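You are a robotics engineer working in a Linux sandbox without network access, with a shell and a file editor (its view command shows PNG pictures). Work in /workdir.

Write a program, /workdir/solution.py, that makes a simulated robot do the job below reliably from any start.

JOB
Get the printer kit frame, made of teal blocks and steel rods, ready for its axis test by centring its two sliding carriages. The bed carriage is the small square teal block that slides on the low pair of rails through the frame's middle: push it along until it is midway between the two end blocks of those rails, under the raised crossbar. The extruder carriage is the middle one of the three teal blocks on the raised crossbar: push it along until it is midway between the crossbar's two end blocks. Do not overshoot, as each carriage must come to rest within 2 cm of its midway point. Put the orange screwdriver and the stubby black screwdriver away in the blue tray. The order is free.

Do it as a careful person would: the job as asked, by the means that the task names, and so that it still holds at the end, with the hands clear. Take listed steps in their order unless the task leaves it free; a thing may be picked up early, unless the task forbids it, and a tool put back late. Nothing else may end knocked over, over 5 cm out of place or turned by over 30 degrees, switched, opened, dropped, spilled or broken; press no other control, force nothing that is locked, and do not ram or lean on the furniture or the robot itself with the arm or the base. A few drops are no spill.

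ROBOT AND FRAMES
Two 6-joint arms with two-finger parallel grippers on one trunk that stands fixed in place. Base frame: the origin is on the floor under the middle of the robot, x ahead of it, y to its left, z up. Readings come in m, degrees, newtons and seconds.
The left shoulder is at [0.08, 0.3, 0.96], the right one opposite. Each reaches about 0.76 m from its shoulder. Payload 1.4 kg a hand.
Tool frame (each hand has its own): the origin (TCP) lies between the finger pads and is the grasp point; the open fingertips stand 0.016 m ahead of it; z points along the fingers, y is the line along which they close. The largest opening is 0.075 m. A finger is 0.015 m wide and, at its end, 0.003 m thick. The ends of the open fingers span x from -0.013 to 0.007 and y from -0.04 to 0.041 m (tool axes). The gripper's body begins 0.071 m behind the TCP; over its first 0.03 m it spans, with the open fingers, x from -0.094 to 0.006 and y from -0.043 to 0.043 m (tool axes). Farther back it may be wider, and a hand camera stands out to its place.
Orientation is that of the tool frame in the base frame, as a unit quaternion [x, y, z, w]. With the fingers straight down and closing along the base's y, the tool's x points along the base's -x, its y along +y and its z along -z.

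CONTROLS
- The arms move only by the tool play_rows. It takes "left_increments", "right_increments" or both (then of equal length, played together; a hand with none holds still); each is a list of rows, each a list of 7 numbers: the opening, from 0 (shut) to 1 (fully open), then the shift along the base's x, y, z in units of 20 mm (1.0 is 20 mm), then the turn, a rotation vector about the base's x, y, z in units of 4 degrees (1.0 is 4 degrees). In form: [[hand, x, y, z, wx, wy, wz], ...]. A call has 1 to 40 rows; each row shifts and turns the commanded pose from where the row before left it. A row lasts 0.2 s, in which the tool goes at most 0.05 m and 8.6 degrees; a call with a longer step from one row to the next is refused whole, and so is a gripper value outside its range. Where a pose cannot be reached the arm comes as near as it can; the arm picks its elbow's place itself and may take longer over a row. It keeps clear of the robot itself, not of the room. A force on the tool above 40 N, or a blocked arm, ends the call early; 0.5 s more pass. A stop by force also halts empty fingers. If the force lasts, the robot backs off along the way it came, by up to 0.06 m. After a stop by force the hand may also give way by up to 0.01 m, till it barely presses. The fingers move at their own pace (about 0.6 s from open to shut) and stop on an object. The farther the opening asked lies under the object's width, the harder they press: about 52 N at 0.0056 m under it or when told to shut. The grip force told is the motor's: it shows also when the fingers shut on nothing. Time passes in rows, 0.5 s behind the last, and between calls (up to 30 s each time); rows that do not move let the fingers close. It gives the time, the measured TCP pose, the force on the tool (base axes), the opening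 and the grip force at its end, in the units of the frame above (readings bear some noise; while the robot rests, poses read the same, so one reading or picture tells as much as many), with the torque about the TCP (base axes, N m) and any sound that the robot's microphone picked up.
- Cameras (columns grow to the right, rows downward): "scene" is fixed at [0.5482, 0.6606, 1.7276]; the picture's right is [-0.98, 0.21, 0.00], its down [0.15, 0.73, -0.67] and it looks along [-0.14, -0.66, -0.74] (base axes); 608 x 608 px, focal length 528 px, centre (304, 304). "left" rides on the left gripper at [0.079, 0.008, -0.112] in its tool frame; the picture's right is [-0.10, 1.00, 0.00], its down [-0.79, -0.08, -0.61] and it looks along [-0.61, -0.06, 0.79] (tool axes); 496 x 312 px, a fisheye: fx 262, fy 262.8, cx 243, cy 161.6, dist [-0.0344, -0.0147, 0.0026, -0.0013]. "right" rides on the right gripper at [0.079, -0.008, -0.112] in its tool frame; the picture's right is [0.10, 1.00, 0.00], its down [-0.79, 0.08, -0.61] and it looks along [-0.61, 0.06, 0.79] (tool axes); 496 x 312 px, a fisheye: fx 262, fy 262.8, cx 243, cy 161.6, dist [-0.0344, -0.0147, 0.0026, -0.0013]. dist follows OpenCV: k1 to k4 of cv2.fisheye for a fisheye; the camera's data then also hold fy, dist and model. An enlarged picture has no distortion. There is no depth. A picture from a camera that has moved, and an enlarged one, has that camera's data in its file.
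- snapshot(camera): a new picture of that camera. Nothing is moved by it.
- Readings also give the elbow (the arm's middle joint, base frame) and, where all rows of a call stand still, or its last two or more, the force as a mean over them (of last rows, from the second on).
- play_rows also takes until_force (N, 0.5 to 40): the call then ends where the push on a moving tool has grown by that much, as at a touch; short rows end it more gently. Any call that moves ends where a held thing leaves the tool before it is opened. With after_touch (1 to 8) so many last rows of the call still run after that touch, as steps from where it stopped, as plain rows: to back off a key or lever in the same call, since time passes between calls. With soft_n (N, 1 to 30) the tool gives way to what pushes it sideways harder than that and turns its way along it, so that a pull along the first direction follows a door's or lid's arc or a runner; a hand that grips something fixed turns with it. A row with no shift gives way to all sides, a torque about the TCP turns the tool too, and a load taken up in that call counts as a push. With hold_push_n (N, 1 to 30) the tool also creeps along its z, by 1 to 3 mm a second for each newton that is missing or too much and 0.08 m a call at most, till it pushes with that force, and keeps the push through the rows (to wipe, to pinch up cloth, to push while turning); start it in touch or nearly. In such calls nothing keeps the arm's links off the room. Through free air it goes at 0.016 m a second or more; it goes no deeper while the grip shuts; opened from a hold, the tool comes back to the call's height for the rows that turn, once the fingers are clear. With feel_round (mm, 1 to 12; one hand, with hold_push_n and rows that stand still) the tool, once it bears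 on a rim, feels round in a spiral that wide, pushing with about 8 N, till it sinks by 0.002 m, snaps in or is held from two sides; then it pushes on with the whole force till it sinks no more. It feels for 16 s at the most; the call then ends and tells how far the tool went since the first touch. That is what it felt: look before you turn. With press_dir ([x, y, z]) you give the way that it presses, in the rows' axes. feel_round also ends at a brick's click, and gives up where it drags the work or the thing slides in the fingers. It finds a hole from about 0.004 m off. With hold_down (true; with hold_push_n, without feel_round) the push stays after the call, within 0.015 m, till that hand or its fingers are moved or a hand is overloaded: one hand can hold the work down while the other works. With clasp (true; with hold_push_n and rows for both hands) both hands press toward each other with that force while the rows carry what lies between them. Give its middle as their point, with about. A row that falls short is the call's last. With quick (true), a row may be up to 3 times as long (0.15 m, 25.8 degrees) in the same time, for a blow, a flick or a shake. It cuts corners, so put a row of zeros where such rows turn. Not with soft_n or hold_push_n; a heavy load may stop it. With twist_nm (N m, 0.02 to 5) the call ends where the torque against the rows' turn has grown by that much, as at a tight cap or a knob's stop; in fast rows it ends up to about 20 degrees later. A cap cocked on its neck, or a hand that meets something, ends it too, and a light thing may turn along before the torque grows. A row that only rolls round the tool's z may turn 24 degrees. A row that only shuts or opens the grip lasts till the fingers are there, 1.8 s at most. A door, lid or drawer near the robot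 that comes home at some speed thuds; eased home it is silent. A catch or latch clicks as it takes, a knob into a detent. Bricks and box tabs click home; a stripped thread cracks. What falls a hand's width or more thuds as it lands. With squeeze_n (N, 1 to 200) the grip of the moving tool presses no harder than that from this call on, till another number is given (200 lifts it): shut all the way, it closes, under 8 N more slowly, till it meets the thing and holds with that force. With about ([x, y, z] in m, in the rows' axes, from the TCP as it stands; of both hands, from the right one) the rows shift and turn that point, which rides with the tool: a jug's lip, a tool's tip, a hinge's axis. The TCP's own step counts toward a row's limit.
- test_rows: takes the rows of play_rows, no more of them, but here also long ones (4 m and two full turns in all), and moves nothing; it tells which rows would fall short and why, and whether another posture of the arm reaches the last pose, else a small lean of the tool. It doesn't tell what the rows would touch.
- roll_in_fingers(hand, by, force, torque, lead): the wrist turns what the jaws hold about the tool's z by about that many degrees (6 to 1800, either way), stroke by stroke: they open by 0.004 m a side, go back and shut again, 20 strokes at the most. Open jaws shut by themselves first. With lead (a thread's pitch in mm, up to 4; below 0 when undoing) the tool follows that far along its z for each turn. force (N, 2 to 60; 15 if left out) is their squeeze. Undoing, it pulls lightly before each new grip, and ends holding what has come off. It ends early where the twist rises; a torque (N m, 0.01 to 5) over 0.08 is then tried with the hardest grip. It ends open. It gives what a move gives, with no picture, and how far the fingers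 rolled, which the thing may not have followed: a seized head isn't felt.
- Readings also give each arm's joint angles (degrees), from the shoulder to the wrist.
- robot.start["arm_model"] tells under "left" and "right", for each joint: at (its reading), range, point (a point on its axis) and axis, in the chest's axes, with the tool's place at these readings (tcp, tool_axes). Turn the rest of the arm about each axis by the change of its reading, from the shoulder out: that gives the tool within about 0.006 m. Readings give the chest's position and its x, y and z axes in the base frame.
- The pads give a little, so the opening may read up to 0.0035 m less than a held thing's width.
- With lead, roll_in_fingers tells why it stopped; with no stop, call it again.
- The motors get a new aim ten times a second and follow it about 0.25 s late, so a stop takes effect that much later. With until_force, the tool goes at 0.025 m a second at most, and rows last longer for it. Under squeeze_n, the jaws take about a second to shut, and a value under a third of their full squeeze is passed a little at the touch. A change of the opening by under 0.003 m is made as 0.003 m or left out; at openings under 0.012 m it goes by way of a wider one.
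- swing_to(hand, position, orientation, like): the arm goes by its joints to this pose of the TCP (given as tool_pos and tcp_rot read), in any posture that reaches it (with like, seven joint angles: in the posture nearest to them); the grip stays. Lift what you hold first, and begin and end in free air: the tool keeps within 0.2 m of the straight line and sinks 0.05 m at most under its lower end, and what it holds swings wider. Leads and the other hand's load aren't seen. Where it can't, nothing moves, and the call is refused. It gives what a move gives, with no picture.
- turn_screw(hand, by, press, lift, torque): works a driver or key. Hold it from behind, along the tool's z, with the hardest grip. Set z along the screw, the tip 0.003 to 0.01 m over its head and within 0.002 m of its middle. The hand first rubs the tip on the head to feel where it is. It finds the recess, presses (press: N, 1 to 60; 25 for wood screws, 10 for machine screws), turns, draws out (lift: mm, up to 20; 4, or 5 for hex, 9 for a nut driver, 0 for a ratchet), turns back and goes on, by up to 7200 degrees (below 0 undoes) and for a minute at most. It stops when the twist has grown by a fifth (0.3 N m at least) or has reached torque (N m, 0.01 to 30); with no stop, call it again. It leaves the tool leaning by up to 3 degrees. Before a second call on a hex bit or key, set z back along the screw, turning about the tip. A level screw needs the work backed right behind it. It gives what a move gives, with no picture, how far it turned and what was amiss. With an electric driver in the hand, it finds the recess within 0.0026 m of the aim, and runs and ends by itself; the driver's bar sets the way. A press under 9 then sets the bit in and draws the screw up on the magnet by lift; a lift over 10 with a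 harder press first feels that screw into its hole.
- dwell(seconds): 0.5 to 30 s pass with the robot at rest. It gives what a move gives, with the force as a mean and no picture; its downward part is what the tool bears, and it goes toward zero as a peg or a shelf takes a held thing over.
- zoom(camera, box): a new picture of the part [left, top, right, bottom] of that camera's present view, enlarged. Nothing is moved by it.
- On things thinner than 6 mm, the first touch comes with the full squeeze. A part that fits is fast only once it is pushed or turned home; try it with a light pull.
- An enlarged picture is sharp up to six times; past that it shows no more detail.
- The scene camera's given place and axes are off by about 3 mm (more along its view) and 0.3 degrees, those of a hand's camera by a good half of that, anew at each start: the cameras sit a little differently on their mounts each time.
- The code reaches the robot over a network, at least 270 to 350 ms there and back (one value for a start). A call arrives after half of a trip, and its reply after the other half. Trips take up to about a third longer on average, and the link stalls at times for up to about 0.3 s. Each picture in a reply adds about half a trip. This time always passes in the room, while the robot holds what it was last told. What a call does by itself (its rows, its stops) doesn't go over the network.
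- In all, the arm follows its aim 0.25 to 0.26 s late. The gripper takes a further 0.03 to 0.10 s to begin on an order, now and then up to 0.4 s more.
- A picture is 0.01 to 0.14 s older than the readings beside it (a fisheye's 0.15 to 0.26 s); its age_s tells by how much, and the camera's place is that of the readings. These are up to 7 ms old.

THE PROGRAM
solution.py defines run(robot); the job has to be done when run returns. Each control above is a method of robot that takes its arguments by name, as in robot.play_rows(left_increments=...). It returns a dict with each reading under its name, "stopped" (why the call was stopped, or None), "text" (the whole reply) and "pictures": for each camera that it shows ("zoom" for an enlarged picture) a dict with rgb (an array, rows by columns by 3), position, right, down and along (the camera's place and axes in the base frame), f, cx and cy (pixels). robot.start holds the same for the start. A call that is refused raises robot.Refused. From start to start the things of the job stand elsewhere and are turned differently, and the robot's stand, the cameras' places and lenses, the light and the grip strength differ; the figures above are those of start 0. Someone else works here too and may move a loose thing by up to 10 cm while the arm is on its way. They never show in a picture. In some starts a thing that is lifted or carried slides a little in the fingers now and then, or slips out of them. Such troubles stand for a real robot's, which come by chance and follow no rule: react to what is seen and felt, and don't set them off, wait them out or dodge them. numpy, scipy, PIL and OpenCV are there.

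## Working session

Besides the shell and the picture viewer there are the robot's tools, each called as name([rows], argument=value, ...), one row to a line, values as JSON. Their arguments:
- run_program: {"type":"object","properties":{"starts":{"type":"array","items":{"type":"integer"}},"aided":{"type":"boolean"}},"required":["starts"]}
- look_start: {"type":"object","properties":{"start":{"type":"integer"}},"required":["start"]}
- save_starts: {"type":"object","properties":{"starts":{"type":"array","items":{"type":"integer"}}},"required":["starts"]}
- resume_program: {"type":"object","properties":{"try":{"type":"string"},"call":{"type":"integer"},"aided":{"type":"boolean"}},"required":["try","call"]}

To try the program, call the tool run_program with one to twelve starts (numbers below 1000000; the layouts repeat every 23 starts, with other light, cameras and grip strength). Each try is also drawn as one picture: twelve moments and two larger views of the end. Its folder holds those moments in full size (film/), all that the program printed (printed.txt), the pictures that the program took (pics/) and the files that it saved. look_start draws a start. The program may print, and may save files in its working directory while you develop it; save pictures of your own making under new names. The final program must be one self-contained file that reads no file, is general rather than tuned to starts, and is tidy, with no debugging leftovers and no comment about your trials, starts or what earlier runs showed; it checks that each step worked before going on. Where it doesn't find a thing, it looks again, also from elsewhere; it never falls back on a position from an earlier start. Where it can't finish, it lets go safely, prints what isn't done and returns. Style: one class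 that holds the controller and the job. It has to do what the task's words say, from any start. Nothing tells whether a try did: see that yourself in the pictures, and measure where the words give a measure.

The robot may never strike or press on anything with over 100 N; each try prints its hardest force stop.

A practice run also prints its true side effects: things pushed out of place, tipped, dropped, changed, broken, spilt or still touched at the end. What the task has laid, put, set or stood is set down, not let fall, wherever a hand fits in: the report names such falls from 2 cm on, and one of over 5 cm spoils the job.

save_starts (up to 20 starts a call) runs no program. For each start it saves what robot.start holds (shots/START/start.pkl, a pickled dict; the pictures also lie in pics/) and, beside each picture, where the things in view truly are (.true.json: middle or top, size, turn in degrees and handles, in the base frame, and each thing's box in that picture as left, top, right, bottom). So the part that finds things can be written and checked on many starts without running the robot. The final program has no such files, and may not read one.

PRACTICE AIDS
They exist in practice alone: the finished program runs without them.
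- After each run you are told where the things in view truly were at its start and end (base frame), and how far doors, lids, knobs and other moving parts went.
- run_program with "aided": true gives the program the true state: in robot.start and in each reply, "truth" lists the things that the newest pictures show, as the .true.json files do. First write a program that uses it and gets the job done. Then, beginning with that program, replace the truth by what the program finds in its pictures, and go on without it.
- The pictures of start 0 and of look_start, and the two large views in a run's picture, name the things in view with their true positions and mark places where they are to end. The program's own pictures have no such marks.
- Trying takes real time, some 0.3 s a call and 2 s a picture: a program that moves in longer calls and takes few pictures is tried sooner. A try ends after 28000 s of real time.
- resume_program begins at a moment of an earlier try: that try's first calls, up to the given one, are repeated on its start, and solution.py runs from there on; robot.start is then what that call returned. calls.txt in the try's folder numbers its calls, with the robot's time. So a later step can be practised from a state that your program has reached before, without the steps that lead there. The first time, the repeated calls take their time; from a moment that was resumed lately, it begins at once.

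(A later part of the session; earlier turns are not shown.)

View /tmp/a.png

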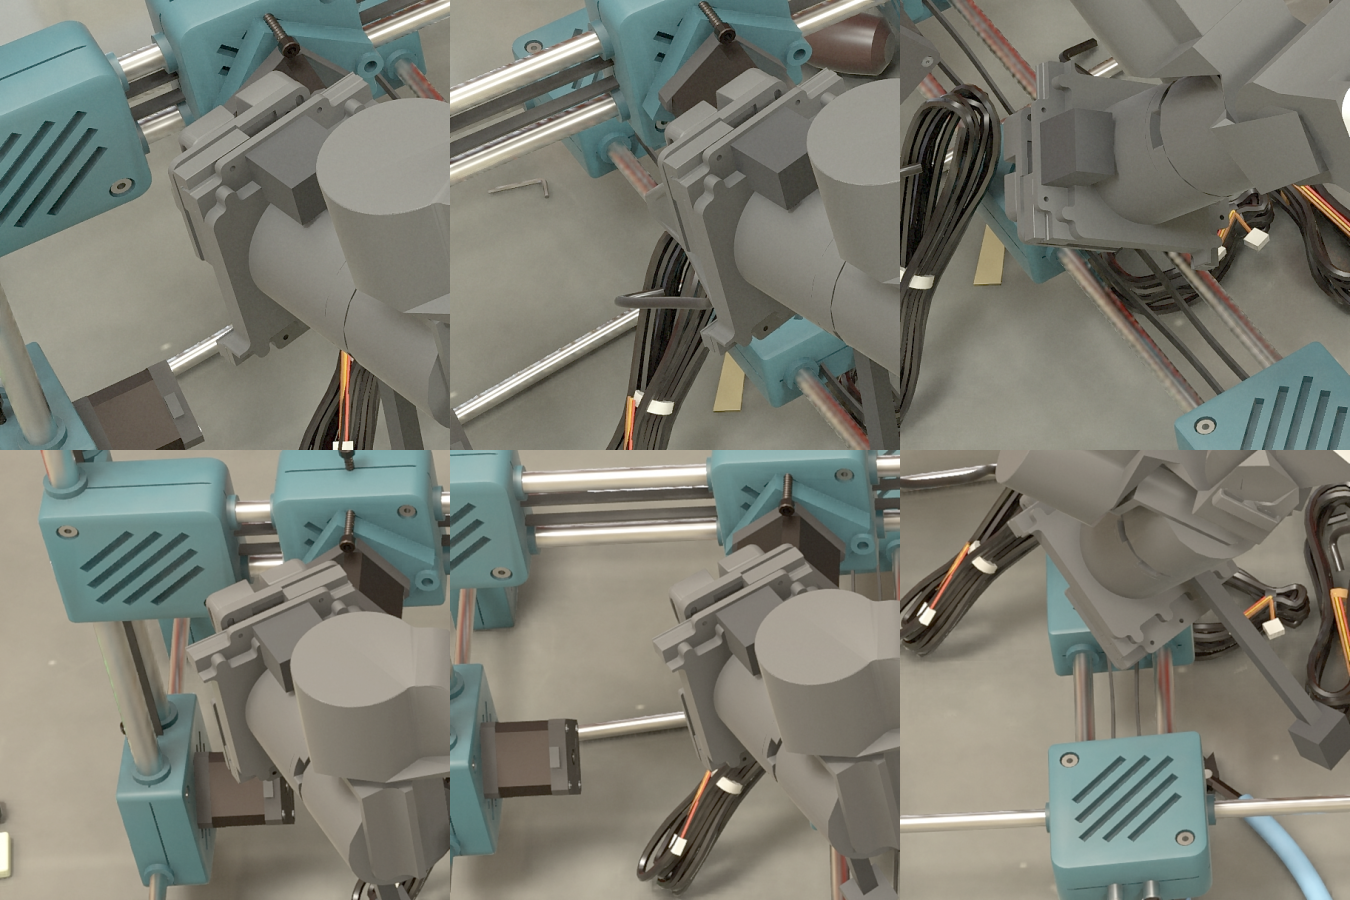

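```bash
cd /workdir && ls && wc -l src/* && cat src/00_head.py src/10_geometry.py src/20_arm.py
```

```text
big16.pkl
big17.pkl
big22.pkl
build.sh
core.py
dev_log.py
dev_probe.py
fit.pkl
fitmodel.py
kin.py
pics
replay.py
runs
shots
solution.py
src
start0
t_frame.py
t_push.py
tools_common.py
   95 src/00_head.py
   75 src/10_geometry.py
   94 src/20_arm.py
  149 src/30_motion.py
  269 src/40_vision.py
   50 src/60_push.py
   47 src/70_tools.py
  779 total
"""Centre the two carriages of the printer kit frame and put two screwdrivers in the blue tray.

The kit's parts are known by shape only; where they stand is fitted to the camera pictures.
Lengths are in metres and angles in radians unless a name says otherwise.
"""
import itertools

import cv2
import numpy as np
from scipy import ndimage
from scipy.spatial.transform import Rotation, Slerp

TABLE = 0.74
CLUTTER = TABLE + 0.04      # small things lie about up to this height
UP = np.array([0.0, 0.0, 1.0])
SIDES = ("left", "right")

# A box is (middle x, y, z, half size x, y, z, turn about z).  The frame's own x runs along the
# crossbar and its y points to the side with the motors.  Carriages are listed at their midway points.
BLOCKS = np.array([
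    [0.0069, -0.0202, 0.8240, 0.0366, 0.0366, 0.0131, 0.052],   # bed carriage
    [0.0109, -0.0135, 1.0280, 0.0363, 0.0215, 0.0340, 0.0],     # extruder carriage
    [-0.0037, 0.1860, 0.8166, 0.0383, 0.0391, 0.0196, 0.052],   # ends of the bed rails
    [0.0175, -0.2265, 0.8166, 0.0383, 0.0391, 0.0196, 0.052],
    [-0.1850, -0.0135, 1.0235, 0.0425, 0.0212, 0.0351, 0.0],    # ends of the crossbar
    [0.2068, -0.0135, 1.0235, 0.0425, 0.0212, 0.0351, 0.0],
    [-0.2026, -0.0355, 1.2080, 0.0175, 0.0377, 0.0389, 0.0],    # tops of the uprights
    [0.2361, -0.0335, 1.2080, 0.0175, 0.0377, 0.0389, 0.0],
    [-0.2009, -0.0330, 0.8130, 0.0171, 0.0393, 0.0377, 0.0],    # bottoms of the uprights
    [0.2380, -0.0330, 0.8130, 0.0171, 0.0393, 0.0377, 0.0],
    [-0.2067, 0.1649, 0.7770, 0.0180, 0.0379, 0.0400, 0.0],     # feet
    [0.2375, 0.1526, 0.7770, 0.0180, 0.0379, 0.0400, 0.03],
    [-0.1830, -0.2590, 0.7770, 0.0180, 0.0379, 0.0400, 0.0],
    [0.2590, -0.2530, 0.7770, 0.0180, 0.0379, 0.0400, 0.03],
])
FITTINGS = np.array([
    [0.0125, 0.0345, 1.0230, 0.0280, 0.0275, 0.0290, 0.0],      # extruder motor
    [0.0109, -0.0135, 1.0700, 0.0050, 0.0050, 0.0100, 0.0],     # extruder screw
    [-0.1900, 0.0320, 1.0245, 0.0280, 0.0245, 0.0280, 0.0],     # crossbar motor
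    [-0.0040, 0.1950, 0.7780, 0.0280, 0.0280, 0.0200, 0.052],   # bed motor
    [-0.1730, -0.0330, 0.8100, 0.0120, 0.0220, 0.0220, 0.0],    # motors of the uprights
    [0.1980, -0.0330, 0.8100, 0.0230, 0.0220, 0.0220, 0.0],
    [-0.2010, -0.0335, 1.0300, 0.0070, 0.0270, 0.2300, 0.0],    # uprights
    [0.2370, -0.0335, 1.0300, 0.0070, 0.0270, 0.2300, 0.0],
    [-0.2010, -0.0540, 1.0235, 0.0120, 0.0150, 0.0300, 0.0],    # their sleeves
    [0.2370, -0.0540, 1.0235, 0.0120, 0.0150, 0.0300, 0.0],
    [0.0170, -0.0110, 1.2380, 0.2200, 0.0060, 0.0060, 0.0],     # top rod
    [0.0110, -0.0135, 1.0235, 0.1600, 0.0060, 0.0260, 0.0],     # crossbar
    [0.0069, -0.0202, 0.8190, 0.0260, 0.1700, 0.0060, 0.052],   # bed rails
    [-0.0060, 0.2330, 0.8160, 0.0150, 0.0100, 0.0050, 0.052],   # belt screws
    [0.0100, 0.1725, 0.8060, 0.2860, 0.0045, 0.0045, -0.011],   # cross rods
    [0.0380, -0.2400, 0.8060, 0.2400, 0.0060, 0.0045, 0.0],
    [-0.1950, -0.0450, 0.7920, 0.0060, 0.1800, 0.0060, 0.056],  # side rods
    [0.2460, -0.0450, 0.7920, 0.0060, 0.1800, 0.0060, 0.056],
    [-0.1900, 0.0350, 0.9100, 0.0100, 0.0150, 0.0900, 0.0],     # hanging motor lead
])
# rides: the boxes that slide with it.  part and size: the middle (from the block's) and half size of what is
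# pushed.  touch: the point of the shut fingers that is aimed at the height and depth of aim on that part.
CARRIAGES = {
    "bed carriage": dict(
        index=0, rides=[0], axis=np.array([-0.052, 0.9986, 0.0]), travel=0.125,
        part=np.zeros(3), size=np.array([0.0366, 0.0366, 0.0131]), aim=np.array([0.0, 0.0, 0.003]),
        touch=np.array([-0.003, 0.0, 0.016]), dips=range(35, 71, 7), with_tips=True),
    "extruder carriage": dict(
        index=1, rides=[len(BLOCKS), 1, len(BLOCKS) + 1], axis=np.array([1.0, 0.0, 0.0]), travel=0.11,
        part=np.array([0.002, 0.048, -0.005]), size=np.array([0.0275, 0.0275, 0.008]), aim=np.array([0.0, 0.022, 0.0]),
        touch=np.array([-0.008, 0.0, -0.004]), dips=range(0, 41, 8), with_tips=False),
}
ROUNDING = 0.004

# profile: (distance from the butt, radius); hold: where the handle is gripped; parts: the colour up to each distance.
SCREWDRIVERS = {
    "stubby black screwdriver": dict(
        profile=np.array([(0.0, 0.0105), (0.006, 0.0122), (0.016, 0.013), (0.028, 0.0118), (0.039, 0.009),
                          (0.046, 0.0095), (0.054, 0.004), (0.055, 0.0022), (0.072, 0.0022)]),
        hold=0.019, parts=(("dark", 0.052),)),
    "orange screwdriver": dict(
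        profile=np.array([(0.0, 0.005), (0.005, 0.0075), (0.018, 0.008), (0.036, 0.0072), (0.050, 0.0055),
                          (0.057, 0.0058), (0.065, 0.003), (0.066, 0.002), (0.112, 0.002)]),
        hold=0.028, parts=(("orange", 0.050), ("dark", 0.063))),
}
TRAY = np.array([0.065, 0.060, 0.014])    # half size
TRAY_WALL = 0.003

# The robot's own stand: the plate that bears the arms, its column and the mast.
STAND = np.array([
    [0.04, 0.0, 0.82, 0.122, 0.433, 0.032, 0.0],
    [0.0, 0.0, 0.40, 0.08, 0.08, 0.41, 0.0],
    [0.0, 0.0, 1.25, 0.04, 0.04, 0.38, 0.0],
])
FINGERTIP_BALLS = 12
FINGER_BALLS = 24
UPPER_ARM_BALLS = 7
JOINT_WEIGHTS = np.array([1.3, 1.3, 1.1, 0.7, 0.5, 0.35])    # roughly how far each joint sweeps the hand
HOVER = 0.06                # how far above a grasp the hand stops to look


class Unfinished(Exception):
    """A step of the job could not be done."""


class PrinterKitJob:
    """The controller for both arms, the picture fitting and the job itself."""

    def __init__(self, robot):
        self.robot = robot
        self.state = dict(robot.start)
        self.random = np.random.default_rng(0)
        self.arms = {side: self.arm_geometry(side) for side in SIDES}
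        self.home = {side: self.joints(side) for side in SIDES}
        self.grip = {side: 1.0 for side in SIDES}
        self.shift = {side: np.zeros(3) for side in SIDES}    # true TCP less the one that is read
        self.twist = {side: np.eye(3) for side in SIDES}      # true tool axes from those that are read
        self.frame = None                                     # x, y and turn of the printer frame
        self.slid = np.zeros(2)                               # each carriage's way from its midway point

    # ---------------------------------------------------------------- geometry

    @staticmethod
    def turn(axis, angle):
        """Rotation matrices about one axis, for one angle or many."""
        return Rotation.from_rotvec(np.multiply.outer(angle, axis)).as_matrix()

    @staticmethod
    def unit(vectors):
        return vectors / np.maximum(np.linalg.norm(vectors, axis=-1, keepdims=True), 1e-9)

    @staticmethod
    def spin(points, angle):
        """Points turned about the z axis."""
        x, y, z = np.moveaxis(np.asarray(points, float), -1, 0)
        c, s = np.cos(angle), np.sin(angle)
        return np.stack(np.broadcast_arrays(c * x - s * y, s * x + c * y, z), -1)

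    def placed(self, points, pose):
        """Points of a thing that stands at pose (x, y, turn)."""
        return self.spin(points, pose[2]) + [pose[0], pose[1], 0.0]

    def frame_boxes(self, frame=None, slid=None):
        """The frame's blocks, then its fittings, in the base's axes."""
        frame = self.frame if frame is None else frame
        slid = self.slid if slid is None else slid
        boxes = np.vstack([BLOCKS, FITTINGS])
        for carriage in CARRIAGES.values():
            boxes[carriage["rides"], :3] += slid[carriage["index"]] * carriage["axis"]
        boxes[:, :3] = self.placed(boxes[:, :3], frame)
        boxes[:, 6] += frame[2]
        return boxes

    @staticmethod
    def box_distance(points, boxes):
        """Signed distance from each point to the nearest box."""
        x, y, z = np.moveaxis(points, -1, 0)
        nearest = np.full(x.shape, np.inf)
        for cx, cy, cz, hx, hy, hz, angle in boxes:
            c, s = np.cos(angle), np.sin(angle)
            dx, dy = x - cx, y - cy
            a, b, h = np.abs(c * dx + s * dy) - hx, np.abs(c * dy - s * dx) - hy, np.abs(z - cz) - hz
            outside = np.sqrt(np.maximum(a, 0) ** 2 + np.maximum(b, 0) ** 2 + np.maximum(h, 0) ** 2)
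            nearest = np.minimum(nearest, outside + np.minimum(np.maximum(np.maximum(a, b), h), 0))
        return nearest

    def ray_entry(self, eye, points, boxes):
        """Where the ray to each point enters each box, as a part of its length (inf for a miss)."""
        start = self.spin(eye - boxes[:, :3], -boxes[:, 6])
        way = self.spin((points - eye)[:, None], -boxes[:, 6])
        way[np.abs(way) < 1e-9] = 1e-9
        low, high = (-boxes[:, 3:6] - start) / way, (boxes[:, 3:6] - start) / way
        enter, leave = np.minimum(low, high).max(-1), np.maximum(low, high).min(-1)
        return np.where((enter < leave) & (leave > 0), enter, np.inf)

    # ---------------------------------------------------------------- the arms' shape and reach

    def arm_geometry(self, side):
        """Link lengths and joint limits of one arm, with both arms' angles counted the same way."""
        model = self.robot.start["arm_model"][side]
        base, shoulder, _, elbow, wrist, tilt, roll = np.array(model["point"])
        axes = np.array(model["tool_axes"]).T
        centre = roll + axes[:, 2] * ((tilt - roll) @ axes[:, 2])
        sense = np.sign(model["axis"][0][2])
        signs, zero = np.array([sense, 1, 1, 1, sense, sense]), np.array([0, 0, 0, 0, 90.0, 0])
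        limits = np.delete(model["range"], 2, axis=0) - zero[:, None]
        forearm = wrist - elbow
        return dict(
            base=np.array([base[0], base[1], shoulder[2]]) + self.robot.start["chest position"],
            lead=np.linalg.norm((shoulder - base)[:2]), upper=np.linalg.norm(elbow - shoulder),
            fore=np.linalg.norm(forearm), link=np.linalg.norm(centre - wrist),
            crank=np.radians(model["at"][1] + model["at"][3]) - np.arctan2(np.hypot(*forearm[:2]), forearm[2]),
            tcp=axes.T @ (model["tcp"] - centre), signs=signs, zero=zero,
            limits=np.sort(np.radians(limits * signs[:, None]), axis=1))

    def joints(self, side):
        arm = self.arms[side]
        return np.radians((np.delete(self.state[side + "_joint angles"], 2) - arm["zero"]) * arm["signs"])

    def skeleton(self, side, q):
        """Shoulder, elbow, wrist and wrist centre, the wrist's axes and the tool's pose for rows of joints."""
        arm = self.arms[side]
        x_axis, y_axis = np.eye(3)[:2]
        heading = self.turn(UP, q[:, 0])
        out = heading[:, :, 0]

        def link(length, pitch):
            return length * (np.sin(pitch)[:, None] * out + np.cos(pitch)[:, None] * UP)

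        pitch = q[:, 1:4].sum(1)
        shoulder = arm["base"] + arm["lead"] * out
        elbow = shoulder + link(arm["upper"], q[:, 1])
        wrist = elbow + link(arm["fore"], q[:, 1] + q[:, 2] - arm["crank"])
        centre = wrist + link(arm["link"], pitch)
        wrist_axes = heading @ self.turn(y_axis, pitch)
        axes = wrist_axes @ self.turn(x_axis, q[:, 4]) @ self.turn(UP, q[:, 5])
        return dict(shoulder=shoulder, elbow=elbow, wrist=wrist, centre=centre, wrist_axes=wrist_axes,
                    fore_axes=heading @ self.turn(y_axis, q[:, 1] + q[:, 2]),
                    tcp=centre + axes @ arm["tcp"], axes=axes)

    def solve(self, side, tcp, axes):
        """Joints for tool poses, and how far each set keeps from limits and full stretch (below 0: out of reach)."""
        arm = self.arms[side]
        tcp, axes = np.reshape(tcp, (-1, 3)), np.reshape(axes, (-1, 3, 3))
        centre = tcp - axes @ arm["tcp"] - arm["base"]
        heading = np.arctan2(centre[:, 1], centre[:, 0])
        local = self.turn(UP, -heading) @ axes
        pitch = np.arctan2(local[:, 0, 2], local[:, 2, 2]) % (2 * np.pi)
        tilt = -np.arcsin(np.clip(local[:, 1, 2], -1, 1))
        roll = np.arctan2(local[:, 1, 0], local[:, 1, 1])
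        radius = np.hypot(centre[:, 0], centre[:, 1])
        out = radius - arm["lead"] - arm["link"] * np.sin(pitch)
        up = centre[:, 2] - arm["link"] * np.cos(pitch)
        cosine = (out ** 2 + up ** 2 - arm["upper"] ** 2 - arm["fore"] ** 2) / (2 * arm["upper"] * arm["fore"])
        bend = np.arccos(np.clip(cosine, -1, 1))
        lift = np.arctan2(out, up) - np.arctan2(arm["fore"] * np.sin(bend), arm["upper"] + arm["fore"] * np.cos(bend))
        q = np.stack([heading, lift, bend + arm["crank"], pitch - lift - bend - arm["crank"], tilt, roll], 1)
        slack = np.minimum(q - arm["limits"][:, 0], arm["limits"][:, 1] - q).min(1)
        return q, np.minimum.reduce([slack, bend - 0.35, 4 * (radius - 0.08), 1.3 - np.abs(tilt)])

    @staticmethod
    def hand_balls(grip):
        """Balls (x, y, z, radius) that cover the hand in the tool's axes, the fingers' lower halves first."""
        half = 0.0375 * grip
        low = [(-0.007, 0.0015, 0.011, 0.005), (0.002, 0.0015, 0.011, 0.005), (-0.013, 0.003, -0.002, 0.007),
               (0.0, 0.003, -0.002, 0.007), (-0.020, 0.005, -0.018, 0.009), (-0.002, 0.005, -0.018, 0.009)]
        high = [(-0.030, 0.007, -0.036, 0.011), (-0.004, 0.008, -0.036, 0.011), (-0.055, 0.009, -0.055, 0.013),
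                (-0.030, 0.011, -0.058, 0.014), (-0.006, 0.011, -0.058, 0.014), (-0.084, 0.008, -0.068, 0.012)]
        balls = [(x, sign * (half + y), z, r) for x, y, z, r in low + high for sign in (-1, 1)]
        balls += [(x, y, -0.086, 0.018) for x in (-0.078, -0.055, -0.032, -0.010) for y in (-0.028, 0.0, 0.028)]
        balls += [(-0.044, 0.0, z, 0.031) for z in (-0.115, -0.14, -0.165, -0.19)]
        balls += [(x, 0.0, -0.135 + 0.1 * x, 0.012) for x in (0.0, 0.02, 0.04, 0.06)]
        return np.array(balls + [(-0.085, 0.0, -0.108, 0.016), (0.089, 0.0, -0.123, 0.022)])

    def arm_balls(self, side, q, grip, load=None):
        """Middles and radii of balls that cover the hand, what it holds and the arm; the upper arm's come last."""
        part = self.skeleton(side, q)
        hand = self.hand_balls(grip) if load is None else np.vstack([self.hand_balls(grip), load])
        middles = [part["tcp"][:, None] + hand[:, :3] @ part["axes"].transpose(0, 2, 1)]
        back = part["fore_axes"][:, :, 0]
        links = [(part["centre"] - 0.072 * part["wrist_axes"][:, :, 0], 0.038),
                 ((part["centre"] + part["wrist"]) / 2 - 0.04 * part["wrist_axes"][:, :, 0], 0.03),
                 (part["wrist"], 0.042)]
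        knee = part["elbow"] - 0.06 * back + 0.04 * part["fore_axes"][:, :, 2]
        links += [(part["wrist"] + t * (knee - part["wrist"]), 0.036) for t in np.linspace(0.17, 1, 6)]
        links += [(part["elbow"] + t * (part["shoulder"] - part["elbow"]), 0.042) for t in np.linspace(0, 1.2, 7)]
        middles.append(np.stack([middle for middle, _ in links], 1))
        return np.concatenate(middles, 1), np.r_[hand[:, 3], [radius for _, radius in links]], len(hand)
```

```bash
cd /workdir && cat src/30_motion.py src/40_vision.py
```

```text
    # ---------------------------------------------------------------- keeping clear

    def clearance(self, side, q, grip=None, load=None, floor=CLUTTER, boxes=None, skip=0):
        """The least gap between the arm and everything known, for each row of joints.

        The first skip balls of the hand may touch the work.
        """
        grip = self.grip[side] if grip is None else grip
        boxes = self.frame_boxes() if boxes is None else boxes
        balls, radii, hand = self.arm_balls(side, np.reshape(q, (-1, 6)), grip, load)
        room = self.box_distance(balls + self.shift[side], boxes) - radii
        room = np.minimum(room, balls[..., 2] + self.shift[side][2] - radii - floor)
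        free = balls[:, :-UPPER_ARM_BALLS]
        stand = self.box_distance(free, STAND) - radii[:-UPPER_ARM_BALLS]
        other = SIDES[1 - SIDES.index(side)]
        others, other_radii, _ = self.arm_balls(other, self.joints(other)[None], self.grip[other])
        stout = other_radii > 0.015
        gaps = [room[:, skip:].min(1), stand.min(1)]
        for middle, radius in zip(others[0, stout], other_radii[stout]):
            gaps.append((np.linalg.norm(balls - middle, axis=2) - radii).min(1) - radius - 0.02)
        for index in range(-UPPER_ARM_BALLS + 1, 0):
            own = np.linalg.norm(balls[:, :hand] - balls[:, index, None], axis=2) - radii[:hand]
            gaps.append(own.min(1) - radii[index] + 0.01)
        return np.minimum.reduce(gaps)

    def reach(self, side, tcp, axes):
        """Joints and their slack for true tool poses."""
        return self.solve(side, tcp - self.shift[side], axes)

    @staticmethod
    def between(start, end, step=0.035):
        """Rows of joints from just after start to end."""
        count = int(np.linalg.norm((end - start) * JOINT_WEIGHTS) / step) + 1
        return start + np.linspace(0, 1, count + 1)[1:, None] * (end - start)

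    def route(self, side, goal, load=None, margin=0.035):
        """Joint waypoints to goal that keep a margin, or what room there is near the two ends; None if none."""
        start = self.joints(side)
        ends = np.array([start, goal])
        room = self.clearance(side, ends, load=load) - 0.002

        def free(first, last):
            path = self.between(first, last)
            away = np.linalg.norm((path[:, None] - ends) * JOINT_WEIGHTS, axis=2)
            need = np.minimum((room + 0.04 * np.maximum(away - 0.05, 0)).min(1), margin)
            return bool((self.clearance(side, path, load=load) >= need).all())

        path = [start, goal] if free(start, goal) else self.search_route(side, ends, free)
        if path is None:
            return None
        for _ in range(40 * (len(path) > 2)):
            first, last = np.sort(self.random.choice(len(path) - 1, 2, replace=False))
            cut = [path[i] + self.random.random() * (path[i + 1] - path[i]) for i in (first, last)]
            if free(*cut):
                path = path[:first + 1] + cut + path[last + 1:]
        return path

    def search_route(self, side, ends, free):
        """Grow a tree of free moves from each end until they meet, the hand staying near and above both ends."""
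        tcps = self.skeleton(side, ends)["tcp"]
        limits = self.arms[side]["limits"]
        low, high = limits[:, 0] + 0.1, limits[:, 1] - 0.1
        low[[0, 1]], high[0] = (ends[:, 0].min() - 0.3, -1.0), ends[:, 0].max() + 0.3
        samples = self.random.uniform(low, high, (20000, 6))
        part = self.skeleton(side, samples)
        near = ((part["tcp"] > tcps.min(0) - [0.2, 0.15, 0.0]) & (part["tcp"] < tcps.max(0) + [0.1, 0.15, 0.3])).all(1)
        near &= self.solve(side, part["tcp"], part["axes"])[1] > 0.05
        samples = samples[near][:1500]
        samples = samples[self.clearance(side, samples) > 0.02]
        trees = [[[ends[0]]], [[ends[1]]]]

        def nearest(tree, q):
            return min(tree, key=lambda branch: np.linalg.norm((branch[-1] - q) * JOINT_WEIGHTS))

        for count, sample in enumerate(samples):
            own, other = trees[count % 2], trees[1 - count % 2]
            branch = nearest(own, sample)
            step = sample - branch[-1]
            new = branch[-1] + step * min(1, 0.4 / np.linalg.norm(step * JOINT_WEIGHTS))
            if free(branch[-1], new):
                own.append(branch + [new])
                across = nearest(other, new)
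                if free(new, across[-1]):
                    path = own[-1] + across[::-1]
                    return path[::-1] if count % 2 else path
        return None

    # ---------------------------------------------------------------- moving

    def read_pose(self, side):
        return (np.array(self.state[side + "_tool_pos"]),
                Rotation.from_quat(self.state[side + "_tcp_rot"]).as_matrix())

    def pose(self, side):
        """Where the tool truly is, as far as the last look tells."""
        tcp, axes = self.read_pose(side)
        return tcp + self.shift[side], axes @ self.twist[side]

    def play(self, side, rows, **options):
        """Play rows on one arm; returns why they ended early, or None."""
        for first in range(0, len(rows), 40):
            chunk = np.asarray(rows[first:first + 40], float).tolist()
            self.state.update(self.robot.play_rows(**{side + "_increments": chunk}, **options))
            if self.state["stopped"]:
                return self.state["stopped"]
        return None

    def follow(self, side, tcps, axes, speed, **options):
        """Take the tool through poses as they are read, gathering and losing speed gently."""
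        tcp, now = self.read_pose(side)
        tcps, turns = np.vstack([tcp, tcps]), Rotation.from_matrix(np.concatenate([[now], axes]))
        angles = (turns[1:] * turns[:-1].inv()).magnitude()
        lengths = np.maximum(np.linalg.norm(np.diff(tcps, axis=0), axis=1), 0.25 * angles) + 1e-9
        marks = np.r_[0, np.cumsum(lengths)]
        count = int(marks[-1] / (0.2 * speed)) + 2
        pace = np.minimum(np.minimum(np.arange(count), np.arange(count)[::-1]) + 1, 2)
        stops = np.minimum(np.r_[0, np.cumsum(pace)] / pace.sum(), 1) * marks[-1]
        points = np.stack([np.interp(stops, marks, tcps[:, i]) for i in range(3)], 1)
        turned = Slerp(marks, turns)(stops)
        rows = np.c_[np.full(count, self.grip[side]), np.diff(points, axis=0) / 0.02,
                     (turned[1:] * turned[:-1].inv()).as_rotvec(degrees=True) / 4]
        return self.play(side, rows, **options)

    def glide(self, side, tcp, axes=None, speed=0.08, **options):
        """A straight move to a true pose; without axes the tool keeps its turn."""
        axes = self.read_pose(side)[1] if axes is None else axes @ self.twist[side].T
        return self.follow(side, [tcp - self.shift[side]], [axes], speed, **options)

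    def settle(self, side, tcp, axes, within=0.002):
        """Glide to a true pose and take up what the soft joints leave over."""
        for _ in range(4):
            stopped = self.glide(side, tcp, axes)
            if stopped or np.linalg.norm(self.pose(side)[0] - tcp) < within:
                return stopped
        return None

    def travel(self, side, goal, load=None, speed=0.14):
        """Go to a set of joints by a way that keeps clear of everything known; returns why it ended early."""
        for margin in (0.035, 0.022, 0.012):
            path = self.route(side, goal, load, margin)
            if path is not None:
                part = self.skeleton(side, np.vstack([self.between(*leg) for leg in zip(path, path[1:])]))
                return self.follow(side, part["tcp"], part["axes"], speed)
        return "no clear way"

    def set_grip(self, side, grip):
        self.grip[side] = grip
        self.play(side, [[grip, 0, 0, 0, 0, 0, 0]] * 2)

    # ---------------------------------------------------------------- cameras

    def camera(self, picture):
        """A picture's colours with its camera's place and lens."""
        return dict(self.colours(picture["rgb"]), rgb=picture["rgb"], eye=np.array(picture["position"], float),
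                    axes=np.array([picture[name] for name in ("right", "down", "along")], float).T,
                    focal=np.array([picture["f"], picture.get("fy", picture["f"])]),
                    middle=np.array([picture["cx"], picture["cy"]]),
                    dist=picture["dist"] if picture.get("model") == "fisheye" else None)

    def view(self, name, picture):
        """A picture of the named camera, with how far off that camera may be and where the arms were."""
        view = self.camera(picture)
        middles, radii = [], []
        for side in SIDES:
            balls, sizes, _ = self.arm_balls(side, self.joints(side)[None], self.state[side + "_opening"] / 0.075)
            own = side == name
            keep = np.linalg.norm(balls[0] - view["eye"], axis=1) > (0.05 if own else 0)
            middles.append(balls[0, keep] + (0 if own else self.shift[side]))
            radii.append(sizes[keep] + (0.002 if own else 0.008))
        view["arms"] = np.vstack(middles), np.concatenate(radii)
        if name == "scene":
            return dict(view, name=name, pivot=view["eye"], spread=np.repeat([0.004, 0.003], 3))
        tcp, axes = self.read_pose(name)
        return dict(view, name=name, pivot=tcp, tool=axes, spread=np.repeat([0.05, 0.008], 3))

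    def snapshot(self, name):
        return self.view(name, self.robot.snapshot(camera=name)["pictures"][name])

    @staticmethod
    def project(view, points):
        """Pixel positions of points; those behind the camera land far outside the picture."""
        local = (points - view["eye"]) @ view["axes"]
        flat = local[..., :2] / np.maximum(local[..., 2:], 1e-4)
        if view["dist"] is not None:
            radius = np.maximum(np.linalg.norm(flat, axis=-1, keepdims=True), 1e-9)
            angle = np.arctan(radius)
            bent = angle * np.polyval(np.r_[view["dist"][::-1], 1.0], angle ** 2)
            flat = flat * np.where(angle < 1.25, bent / radius, 1e3)
        return view["middle"] + view["focal"] * flat

    @staticmethod
    def sample(image, pixels, outside=np.nan):
        """A one-channel image's values at pixel positions."""
        return ndimage.map_coordinates(image, [pixels[..., 1] - 0.5, pixels[..., 0] - 0.5], order=1, cval=outside)

    def top_view(self, view, image, height, corner, shape, cell):
        """The image as it falls on a level plane: a grid from corner on, rows along x (nan where unseen)."""
        x, y = np.meshgrid(*[corner[i] + cell * np.arange(shape[i]) for i in (0, 1)], indexing="ij")
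        return self.sample(image, self.project(view, np.stack([x, y, np.full(x.shape, height)], -1)))

    def nudged(self, view, change, pivot):
        """The view with its camera turned about pivot by change[:3] and shifted by change[3:]."""
        rotation = Rotation.from_rotvec(change[:3]).as_matrix()

        def moved(points):
            return pivot + (points - pivot) @ rotation.T + change[3:]

        arms = view["arms"] if view["name"] == "scene" else (moved(view["arms"][0]), view["arms"][1])
        return dict(view, axes=rotation @ view["axes"], eye=moved(view["eye"]), arms=arms)

    @staticmethod
    def colours(rgb):
        """How surely each pixel is teal, blue or orange (0 to 1), judged against the picture's own greys."""
        level = np.log(cv2.GaussianBlur(rgb.astype(np.float32), (0, 0), 0.7) + 12)
        cool, deep = level[..., 1] - level[..., 0], level[..., 2] - level[..., 1]
        grey = (np.abs(cool + 0.02) < 0.12) & (np.abs(deep + 0.08) < 0.2) & (np.abs(level[..., 1] - 4.75) < 0.55)
        if grey.any():
            cool, deep = cool - np.median(cool[grey]), deep - np.median(deep[grey])

        def ramp(values, low, high):
            return np.clip((values - low) / (high - low), 0, 1)

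        return dict(teal=ramp(cool, 0.06, 0.22) * ramp(deep - 0.4 * cool, 0.2, 0.12) * ramp(deep, -0.15, -0.05),
                    blue=ramp(cool, 0.08, 0.22) * ramp(deep - 0.3 * cool, 0.1, 0.2),
                    orange=ramp(deep, -0.2, -0.45) * ramp(cool, -0.02, -0.1) * ramp(deep - 0.9 * cool, 0.0, -0.15),
                    light=level.max(-1))

    # ---------------------------------------------------------------- fitting outlines

    def box_outline(self, boxes, eye):
        """Points on the outlines of rounded boxes: each one's box, its place in that box and the outward normal."""
        owners, places, normals = [], [], []
        for index, box in enumerate(boxes):
            seen_from, core = self.spin(eye - box[:3], -box[6]), box[3:6] - ROUNDING
            for along, first, second in itertools.product(range(3), (-1, 1), (-1, 1)):
                across = [(along + 1) % 3, (along + 2) % 3]
                corner = core[across] * (first, second)
                sight = seen_from[across] - corner
                outward = self.unit(np.array([-sight[1], sight[0]]))
                outward *= 1 if outward[0] * first > 0 else -1
                if outward[1] * second < 0:
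                    continue
                for step in np.linspace(-1, 1, int(core[along] / 0.004) + 1):
                    place, normal = np.zeros(3), np.zeros(3)
                    place[along] = step * (core[along] - 0.004)
                    place[across], normal[across] = corner + ROUNDING * outward, outward
                    owners.append(index)
                    places.append(place)
                    normals.append(normal)
        return np.array(owners), np.array(places), np.array(normals)

    def on_boxes(self, boxes, owners, places):
        return boxes[owners, :3] + self.spin(places, boxes[owners, 6])

    def find_edges(self, image, pixels, outward, reach):
        """Where the image falls from 1 to 0 along each outward line (pixels per metre), and whether it does."""
        blur = max(0.002, 1.5 / np.median(np.linalg.norm(outward, axis=1)))
        steps = np.arange(-int(4 * reach / blur) - 4, int(4 * reach / blur) + 5) * blur / 4
        profile = self.sample(image, pixels[:, None] + outward[:, None] * steps[:, None])
        fall = np.nan_to_num(ndimage.correlate1d(profile, np.r_[np.ones(4), 0, -np.ones(4)] / 4, axis=1))[:, 4:-4]
        steps = steps[4:-4]
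        best = (np.minimum(fall, 0.6) + 0.5 * fall - 0.5 * (steps / reach) ** 2).argmax(1)
        found = (fall[np.arange(len(best)), best] > 0.45) & (best > 0) & (best < len(steps) - 1)
        return pixels + outward * steps[best, None], found

    def fit_outline(self, image, outline, spread, reaches, start=None):
        """Fit unknowns with the given spreads so that an outline meets the edges of the image.

        outline(unknowns) picks the points in sight and returns a function that gives their pixels
        for any unknowns, pushed outward by a given length.  The result holds the unknowns, their
        remaining spreads, the number of points that met an edge and the number that should have.
        """
        unknowns = np.zeros(len(spread)) if start is None else np.array(start, float)
        left, met, due = np.array(spread, float), 0, 0
        for reach in reaches:
            draw = outline(unknowns)
            pixels = draw(unknowns, 0.0)
            due = len(pixels)
            if due < 8:
                return unknowns, left, 0, due
            outward = (draw(unknowns, 0.001) - pixels) * 1000
            edges, found = self.find_edges(image, pixels, outward, reach)
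            across = outward / (outward ** 2).sum(1, keepdims=True)
            slopes = np.stack([((draw(unknowns + step, 0.0) - pixels) * across).sum(1) / 1e-4
                               for step in np.eye(len(spread)) * 1e-4], 1)
            gaps, change = ((edges - pixels) * across).sum(1), np.zeros(len(spread))
            noise = max(0.0015, reach / 4)
            for _ in range(6):
                weights = found / (1 + ((gaps - slopes @ change) / noise) ** 2) ** 2 / (2 * noise) ** 2
                normal = slopes.T @ (slopes * weights[:, None]) + np.diag(1 / np.square(spread))
                change = np.linalg.solve(normal, slopes.T @ (weights * gaps) - unknowns / np.square(spread))
            unknowns = unknowns + change
            left = np.sqrt(np.diag(np.linalg.inv(normal)))
            met = int((found & (np.abs(gaps - slopes @ change) < 0.002)).sum())
        return unknowns, left, met, due

    def in_sight(self, view, points, boxes):
        """Which points lie in the picture with neither one of the boxes nor an arm in front of them."""
        pixels = self.project(view, points)
        seen = ((pixels > 4) & (pixels < np.array(view["rgb"].shape[1::-1]) - 4)).all(1)
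        seen &= self.ray_entry(view["eye"], points, boxes).min(1) > 0.98
        sight = points - view["eye"]
        for middle, radius in zip(*view["arms"]):
            part = np.clip(sight @ (middle - view["eye"]) / (sight ** 2).sum(1), 0, 1)
            seen &= np.linalg.norm(view["eye"] + part[:, None] * sight - middle, axis=1) > radius
        return seen

    def fit_frame(self, view, frame, slid, spread, reaches, start=None):
        """Fit the teal blocks to a view.  Unknowns: frame pose (3), carriages (2), camera turn and shift (6)."""
        def scene(unknowns):
            moved = self.nudged(view, unknowns[5:], view["pivot"])
            return moved, self.frame_boxes(frame + unknowns[:3], slid + unknowns[3:5])

        def outline(unknowns):
            moved, boxes = scene(unknowns)
            owners, places, normals = self.box_outline(boxes[:len(BLOCKS)], moved["eye"])
            points = self.on_boxes(boxes, owners, places + 0.003 * normals)
            keep = self.in_sight(moved, points, boxes)
            keep &= np.isinf(self.ray_entry(moved["eye"], points, boxes[:len(BLOCKS)])).all(1)

            def draw(trial, push):
                tried, tried_boxes = scene(trial)
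                return self.project(tried, self.on_boxes(tried_boxes, owners[keep], (places + push * normals)[keep]))
            return draw

        return self.fit_outline(view["teal"], outline, spread, reaches, start)

    # ---------------------------------------------------------------- finding the frame

    def frame_guesses(self, view):
        """Frame poses at which the fixed blocks fall on teal pixels, best first."""
        cell, corner, size, pad = 0.01, np.array([-0.2, -1.0]), (140, 200), 40
        teal = cv2.GaussianBlur(view["teal"], (0, 0), view["focal"][0] / 200)
        layers = [np.nan_to_num(self.top_view(view, teal - 0.25, block[2], corner - pad * cell,
                                              np.add(size, 2 * pad), cell)) for block in BLOCKS[2:]]
        angles = np.radians(np.arange(0, 360, 3))
        scores = np.zeros((len(angles),) + size)
        for score, angle in zip(scores, angles):
            for layer, (i, j, _) in zip(layers, np.round(self.spin(BLOCKS[2:, :3], angle) / cell).astype(int) + pad):
                score += layer[i:i + size[0], j:j + size[1]]
        peaks = np.argwhere((scores == ndimage.maximum_filter(scores, 7, mode="wrap")) & (scores > 0.6 * scores.max()))
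        peaks = sorted(peaks, key=lambda peak: -scores[tuple(peak)])[:5]
        return [np.r_[corner + cell * peak[1:], angles[peak[0]]] for peak in peaks]

    def carriage_guesses(self, view, frame):
        """For each carriage, the place on its rails where its outline best parts teal from other colours."""
        teal, guesses = view["teal"], np.zeros(2)
        for carriage in CARRIAGES.values():
            ways, scores = np.arange(-carriage["travel"], carriage["travel"], 0.004), []
            for way in ways:
                boxes = self.frame_boxes(frame, np.full(2, way))
                own = boxes[[carriage["index"]]]
                owners, places, normals = self.box_outline(own, view["eye"])
                inside, outside = (self.on_boxes(own, owners, places + push * normals) for push in (-0.005, 0.005))
                free = np.isinf(self.ray_entry(view["eye"], inside, boxes[2:len(BLOCKS)])).all(1)
                inside, outside = (self.sample(teal, self.project(view, points), 0) for points in (inside, outside))
                scores.append(((inside - outside) * free).mean())
            guesses[carriage["index"]] = ways[np.argmax(scores)]
        return guesses

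    def locate_frame(self, view):
        """Search a view for the frame: its pose, its carriages, the camera's error and how many points agree."""
        spread = np.r_[0.03, 0.03, 0.1, 0.02, 0.02, view["spread"]]
        best = None
        for guess in self.frame_guesses(view):
            slid = self.carriage_guesses(view, guess)
            unknowns, left, met, due = self.fit_frame(view, guess, slid, spread, (0.025, 0.018, 0.012, 0.008, 0.005, 0.004))
            if best is None or met - 0.3 * due > best["score"]:
                best = dict(frame=guess + unknowns[:3], slid=slid + unknowns[3:5], error=unknowns[5:],
                            left=left, met=met, due=due, score=met - 0.3 * due)
        return best

    def rough_turn(self, view):
        """The turn of a hand camera about the TCP that best lays the blocks' outlines on the picture."""
        boxes = self.frame_boxes()
        owners, places, normals = self.box_outline(boxes[:len(BLOCKS)], view["eye"])
        inside, outside = (self.on_boxes(boxes, owners, places + push * normals) for push in (-0.008, 0.008))
        seen = self.in_sight(view, outside, boxes)
        turns = np.radians(list(itertools.product(range(-8, 9, 2), repeat=3)))
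        rotations = Rotation.from_rotvec(turns).as_matrix()
        inside, outside = (self.sample(view["teal"], self.project(view, view["pivot"] + (points[seen] - view["pivot"]) @ rotations), 0)
                           for points in (inside, outside))
        return turns[((inside - outside).sum(1) - 100 * (turns ** 2).sum(1)).argmax()]

    def register(self, view, doubt=(0.004, 0.004)):
        """Fit a view's camera and the carriages to the known frame; the view as corrected, and the fit."""
        start = np.zeros(11)
        if view["name"] != "scene":
            view = self.nudged(view, np.r_[0, 0, 0, self.shift[view["name"]]], view["pivot"])
            view["pivot"] = view["pivot"] + self.shift[view["name"]]
            start[5:8] = self.rough_turn(view)
        spread = np.r_[1e-5, 1e-5, 1e-5, doubt, view["spread"]]
        unknowns, left, met, due = self.fit_frame(view, self.frame, self.slid, spread,
                                                  (0.02, 0.014, 0.01, 0.006, 0.004, 0.003), start)
        fit = dict(slid=self.slid + unknowns[3:5], doubt=left[3:5], error=unknowns[5:], left=left[5:],
                   met=met, due=due, good=met >= max(25, 0.4 * due))
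        return (self.nudged(view, fit["error"], view["pivot"]) if fit["good"] else view), fit

    def sight_frame(self, side, doubt=(0.004, 0.004)):
        """Look through a hand's camera and learn from the frame where that hand truly is."""
        view, fit = self.register(self.snapshot(side), doubt)
        if fit["good"]:
            self.shift[side] = self.shift[side] + fit["error"][3:]
            self.twist[side] = view["tool"].T @ Rotation.from_rotvec(fit["error"][:3]).as_matrix() @ view["tool"]
        return view, fit

    def zoom(self, points, margin=0.03):
        """An enlarged scene picture of the place where the points are; None if it lies out of view."""
        whole = self.camera(self.robot.start["pictures"]["scene"])
        size = min(whole["rgb"].shape[:2])
        pixels = self.project(whole, np.reshape(points, (-1, 3))).clip(0, size)
        low, high = pixels.min(0), pixels.max(0)
        border = margin * whole["focal"][0] / np.linalg.norm(np.reshape(points, (-1, 3)).mean(0) - whole["eye"])
        width = int(np.clip((high - low).max() + 2 * border, size / 5, size))
        left, top = np.clip((low + high - width) / 2, 0, size - width).astype(int).tolist()
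        reply = self.robot.zoom(camera="scene", box=[left, top, left + width, top + width])
        return self.view("scene", reply["pictures"]["zoom"])
```

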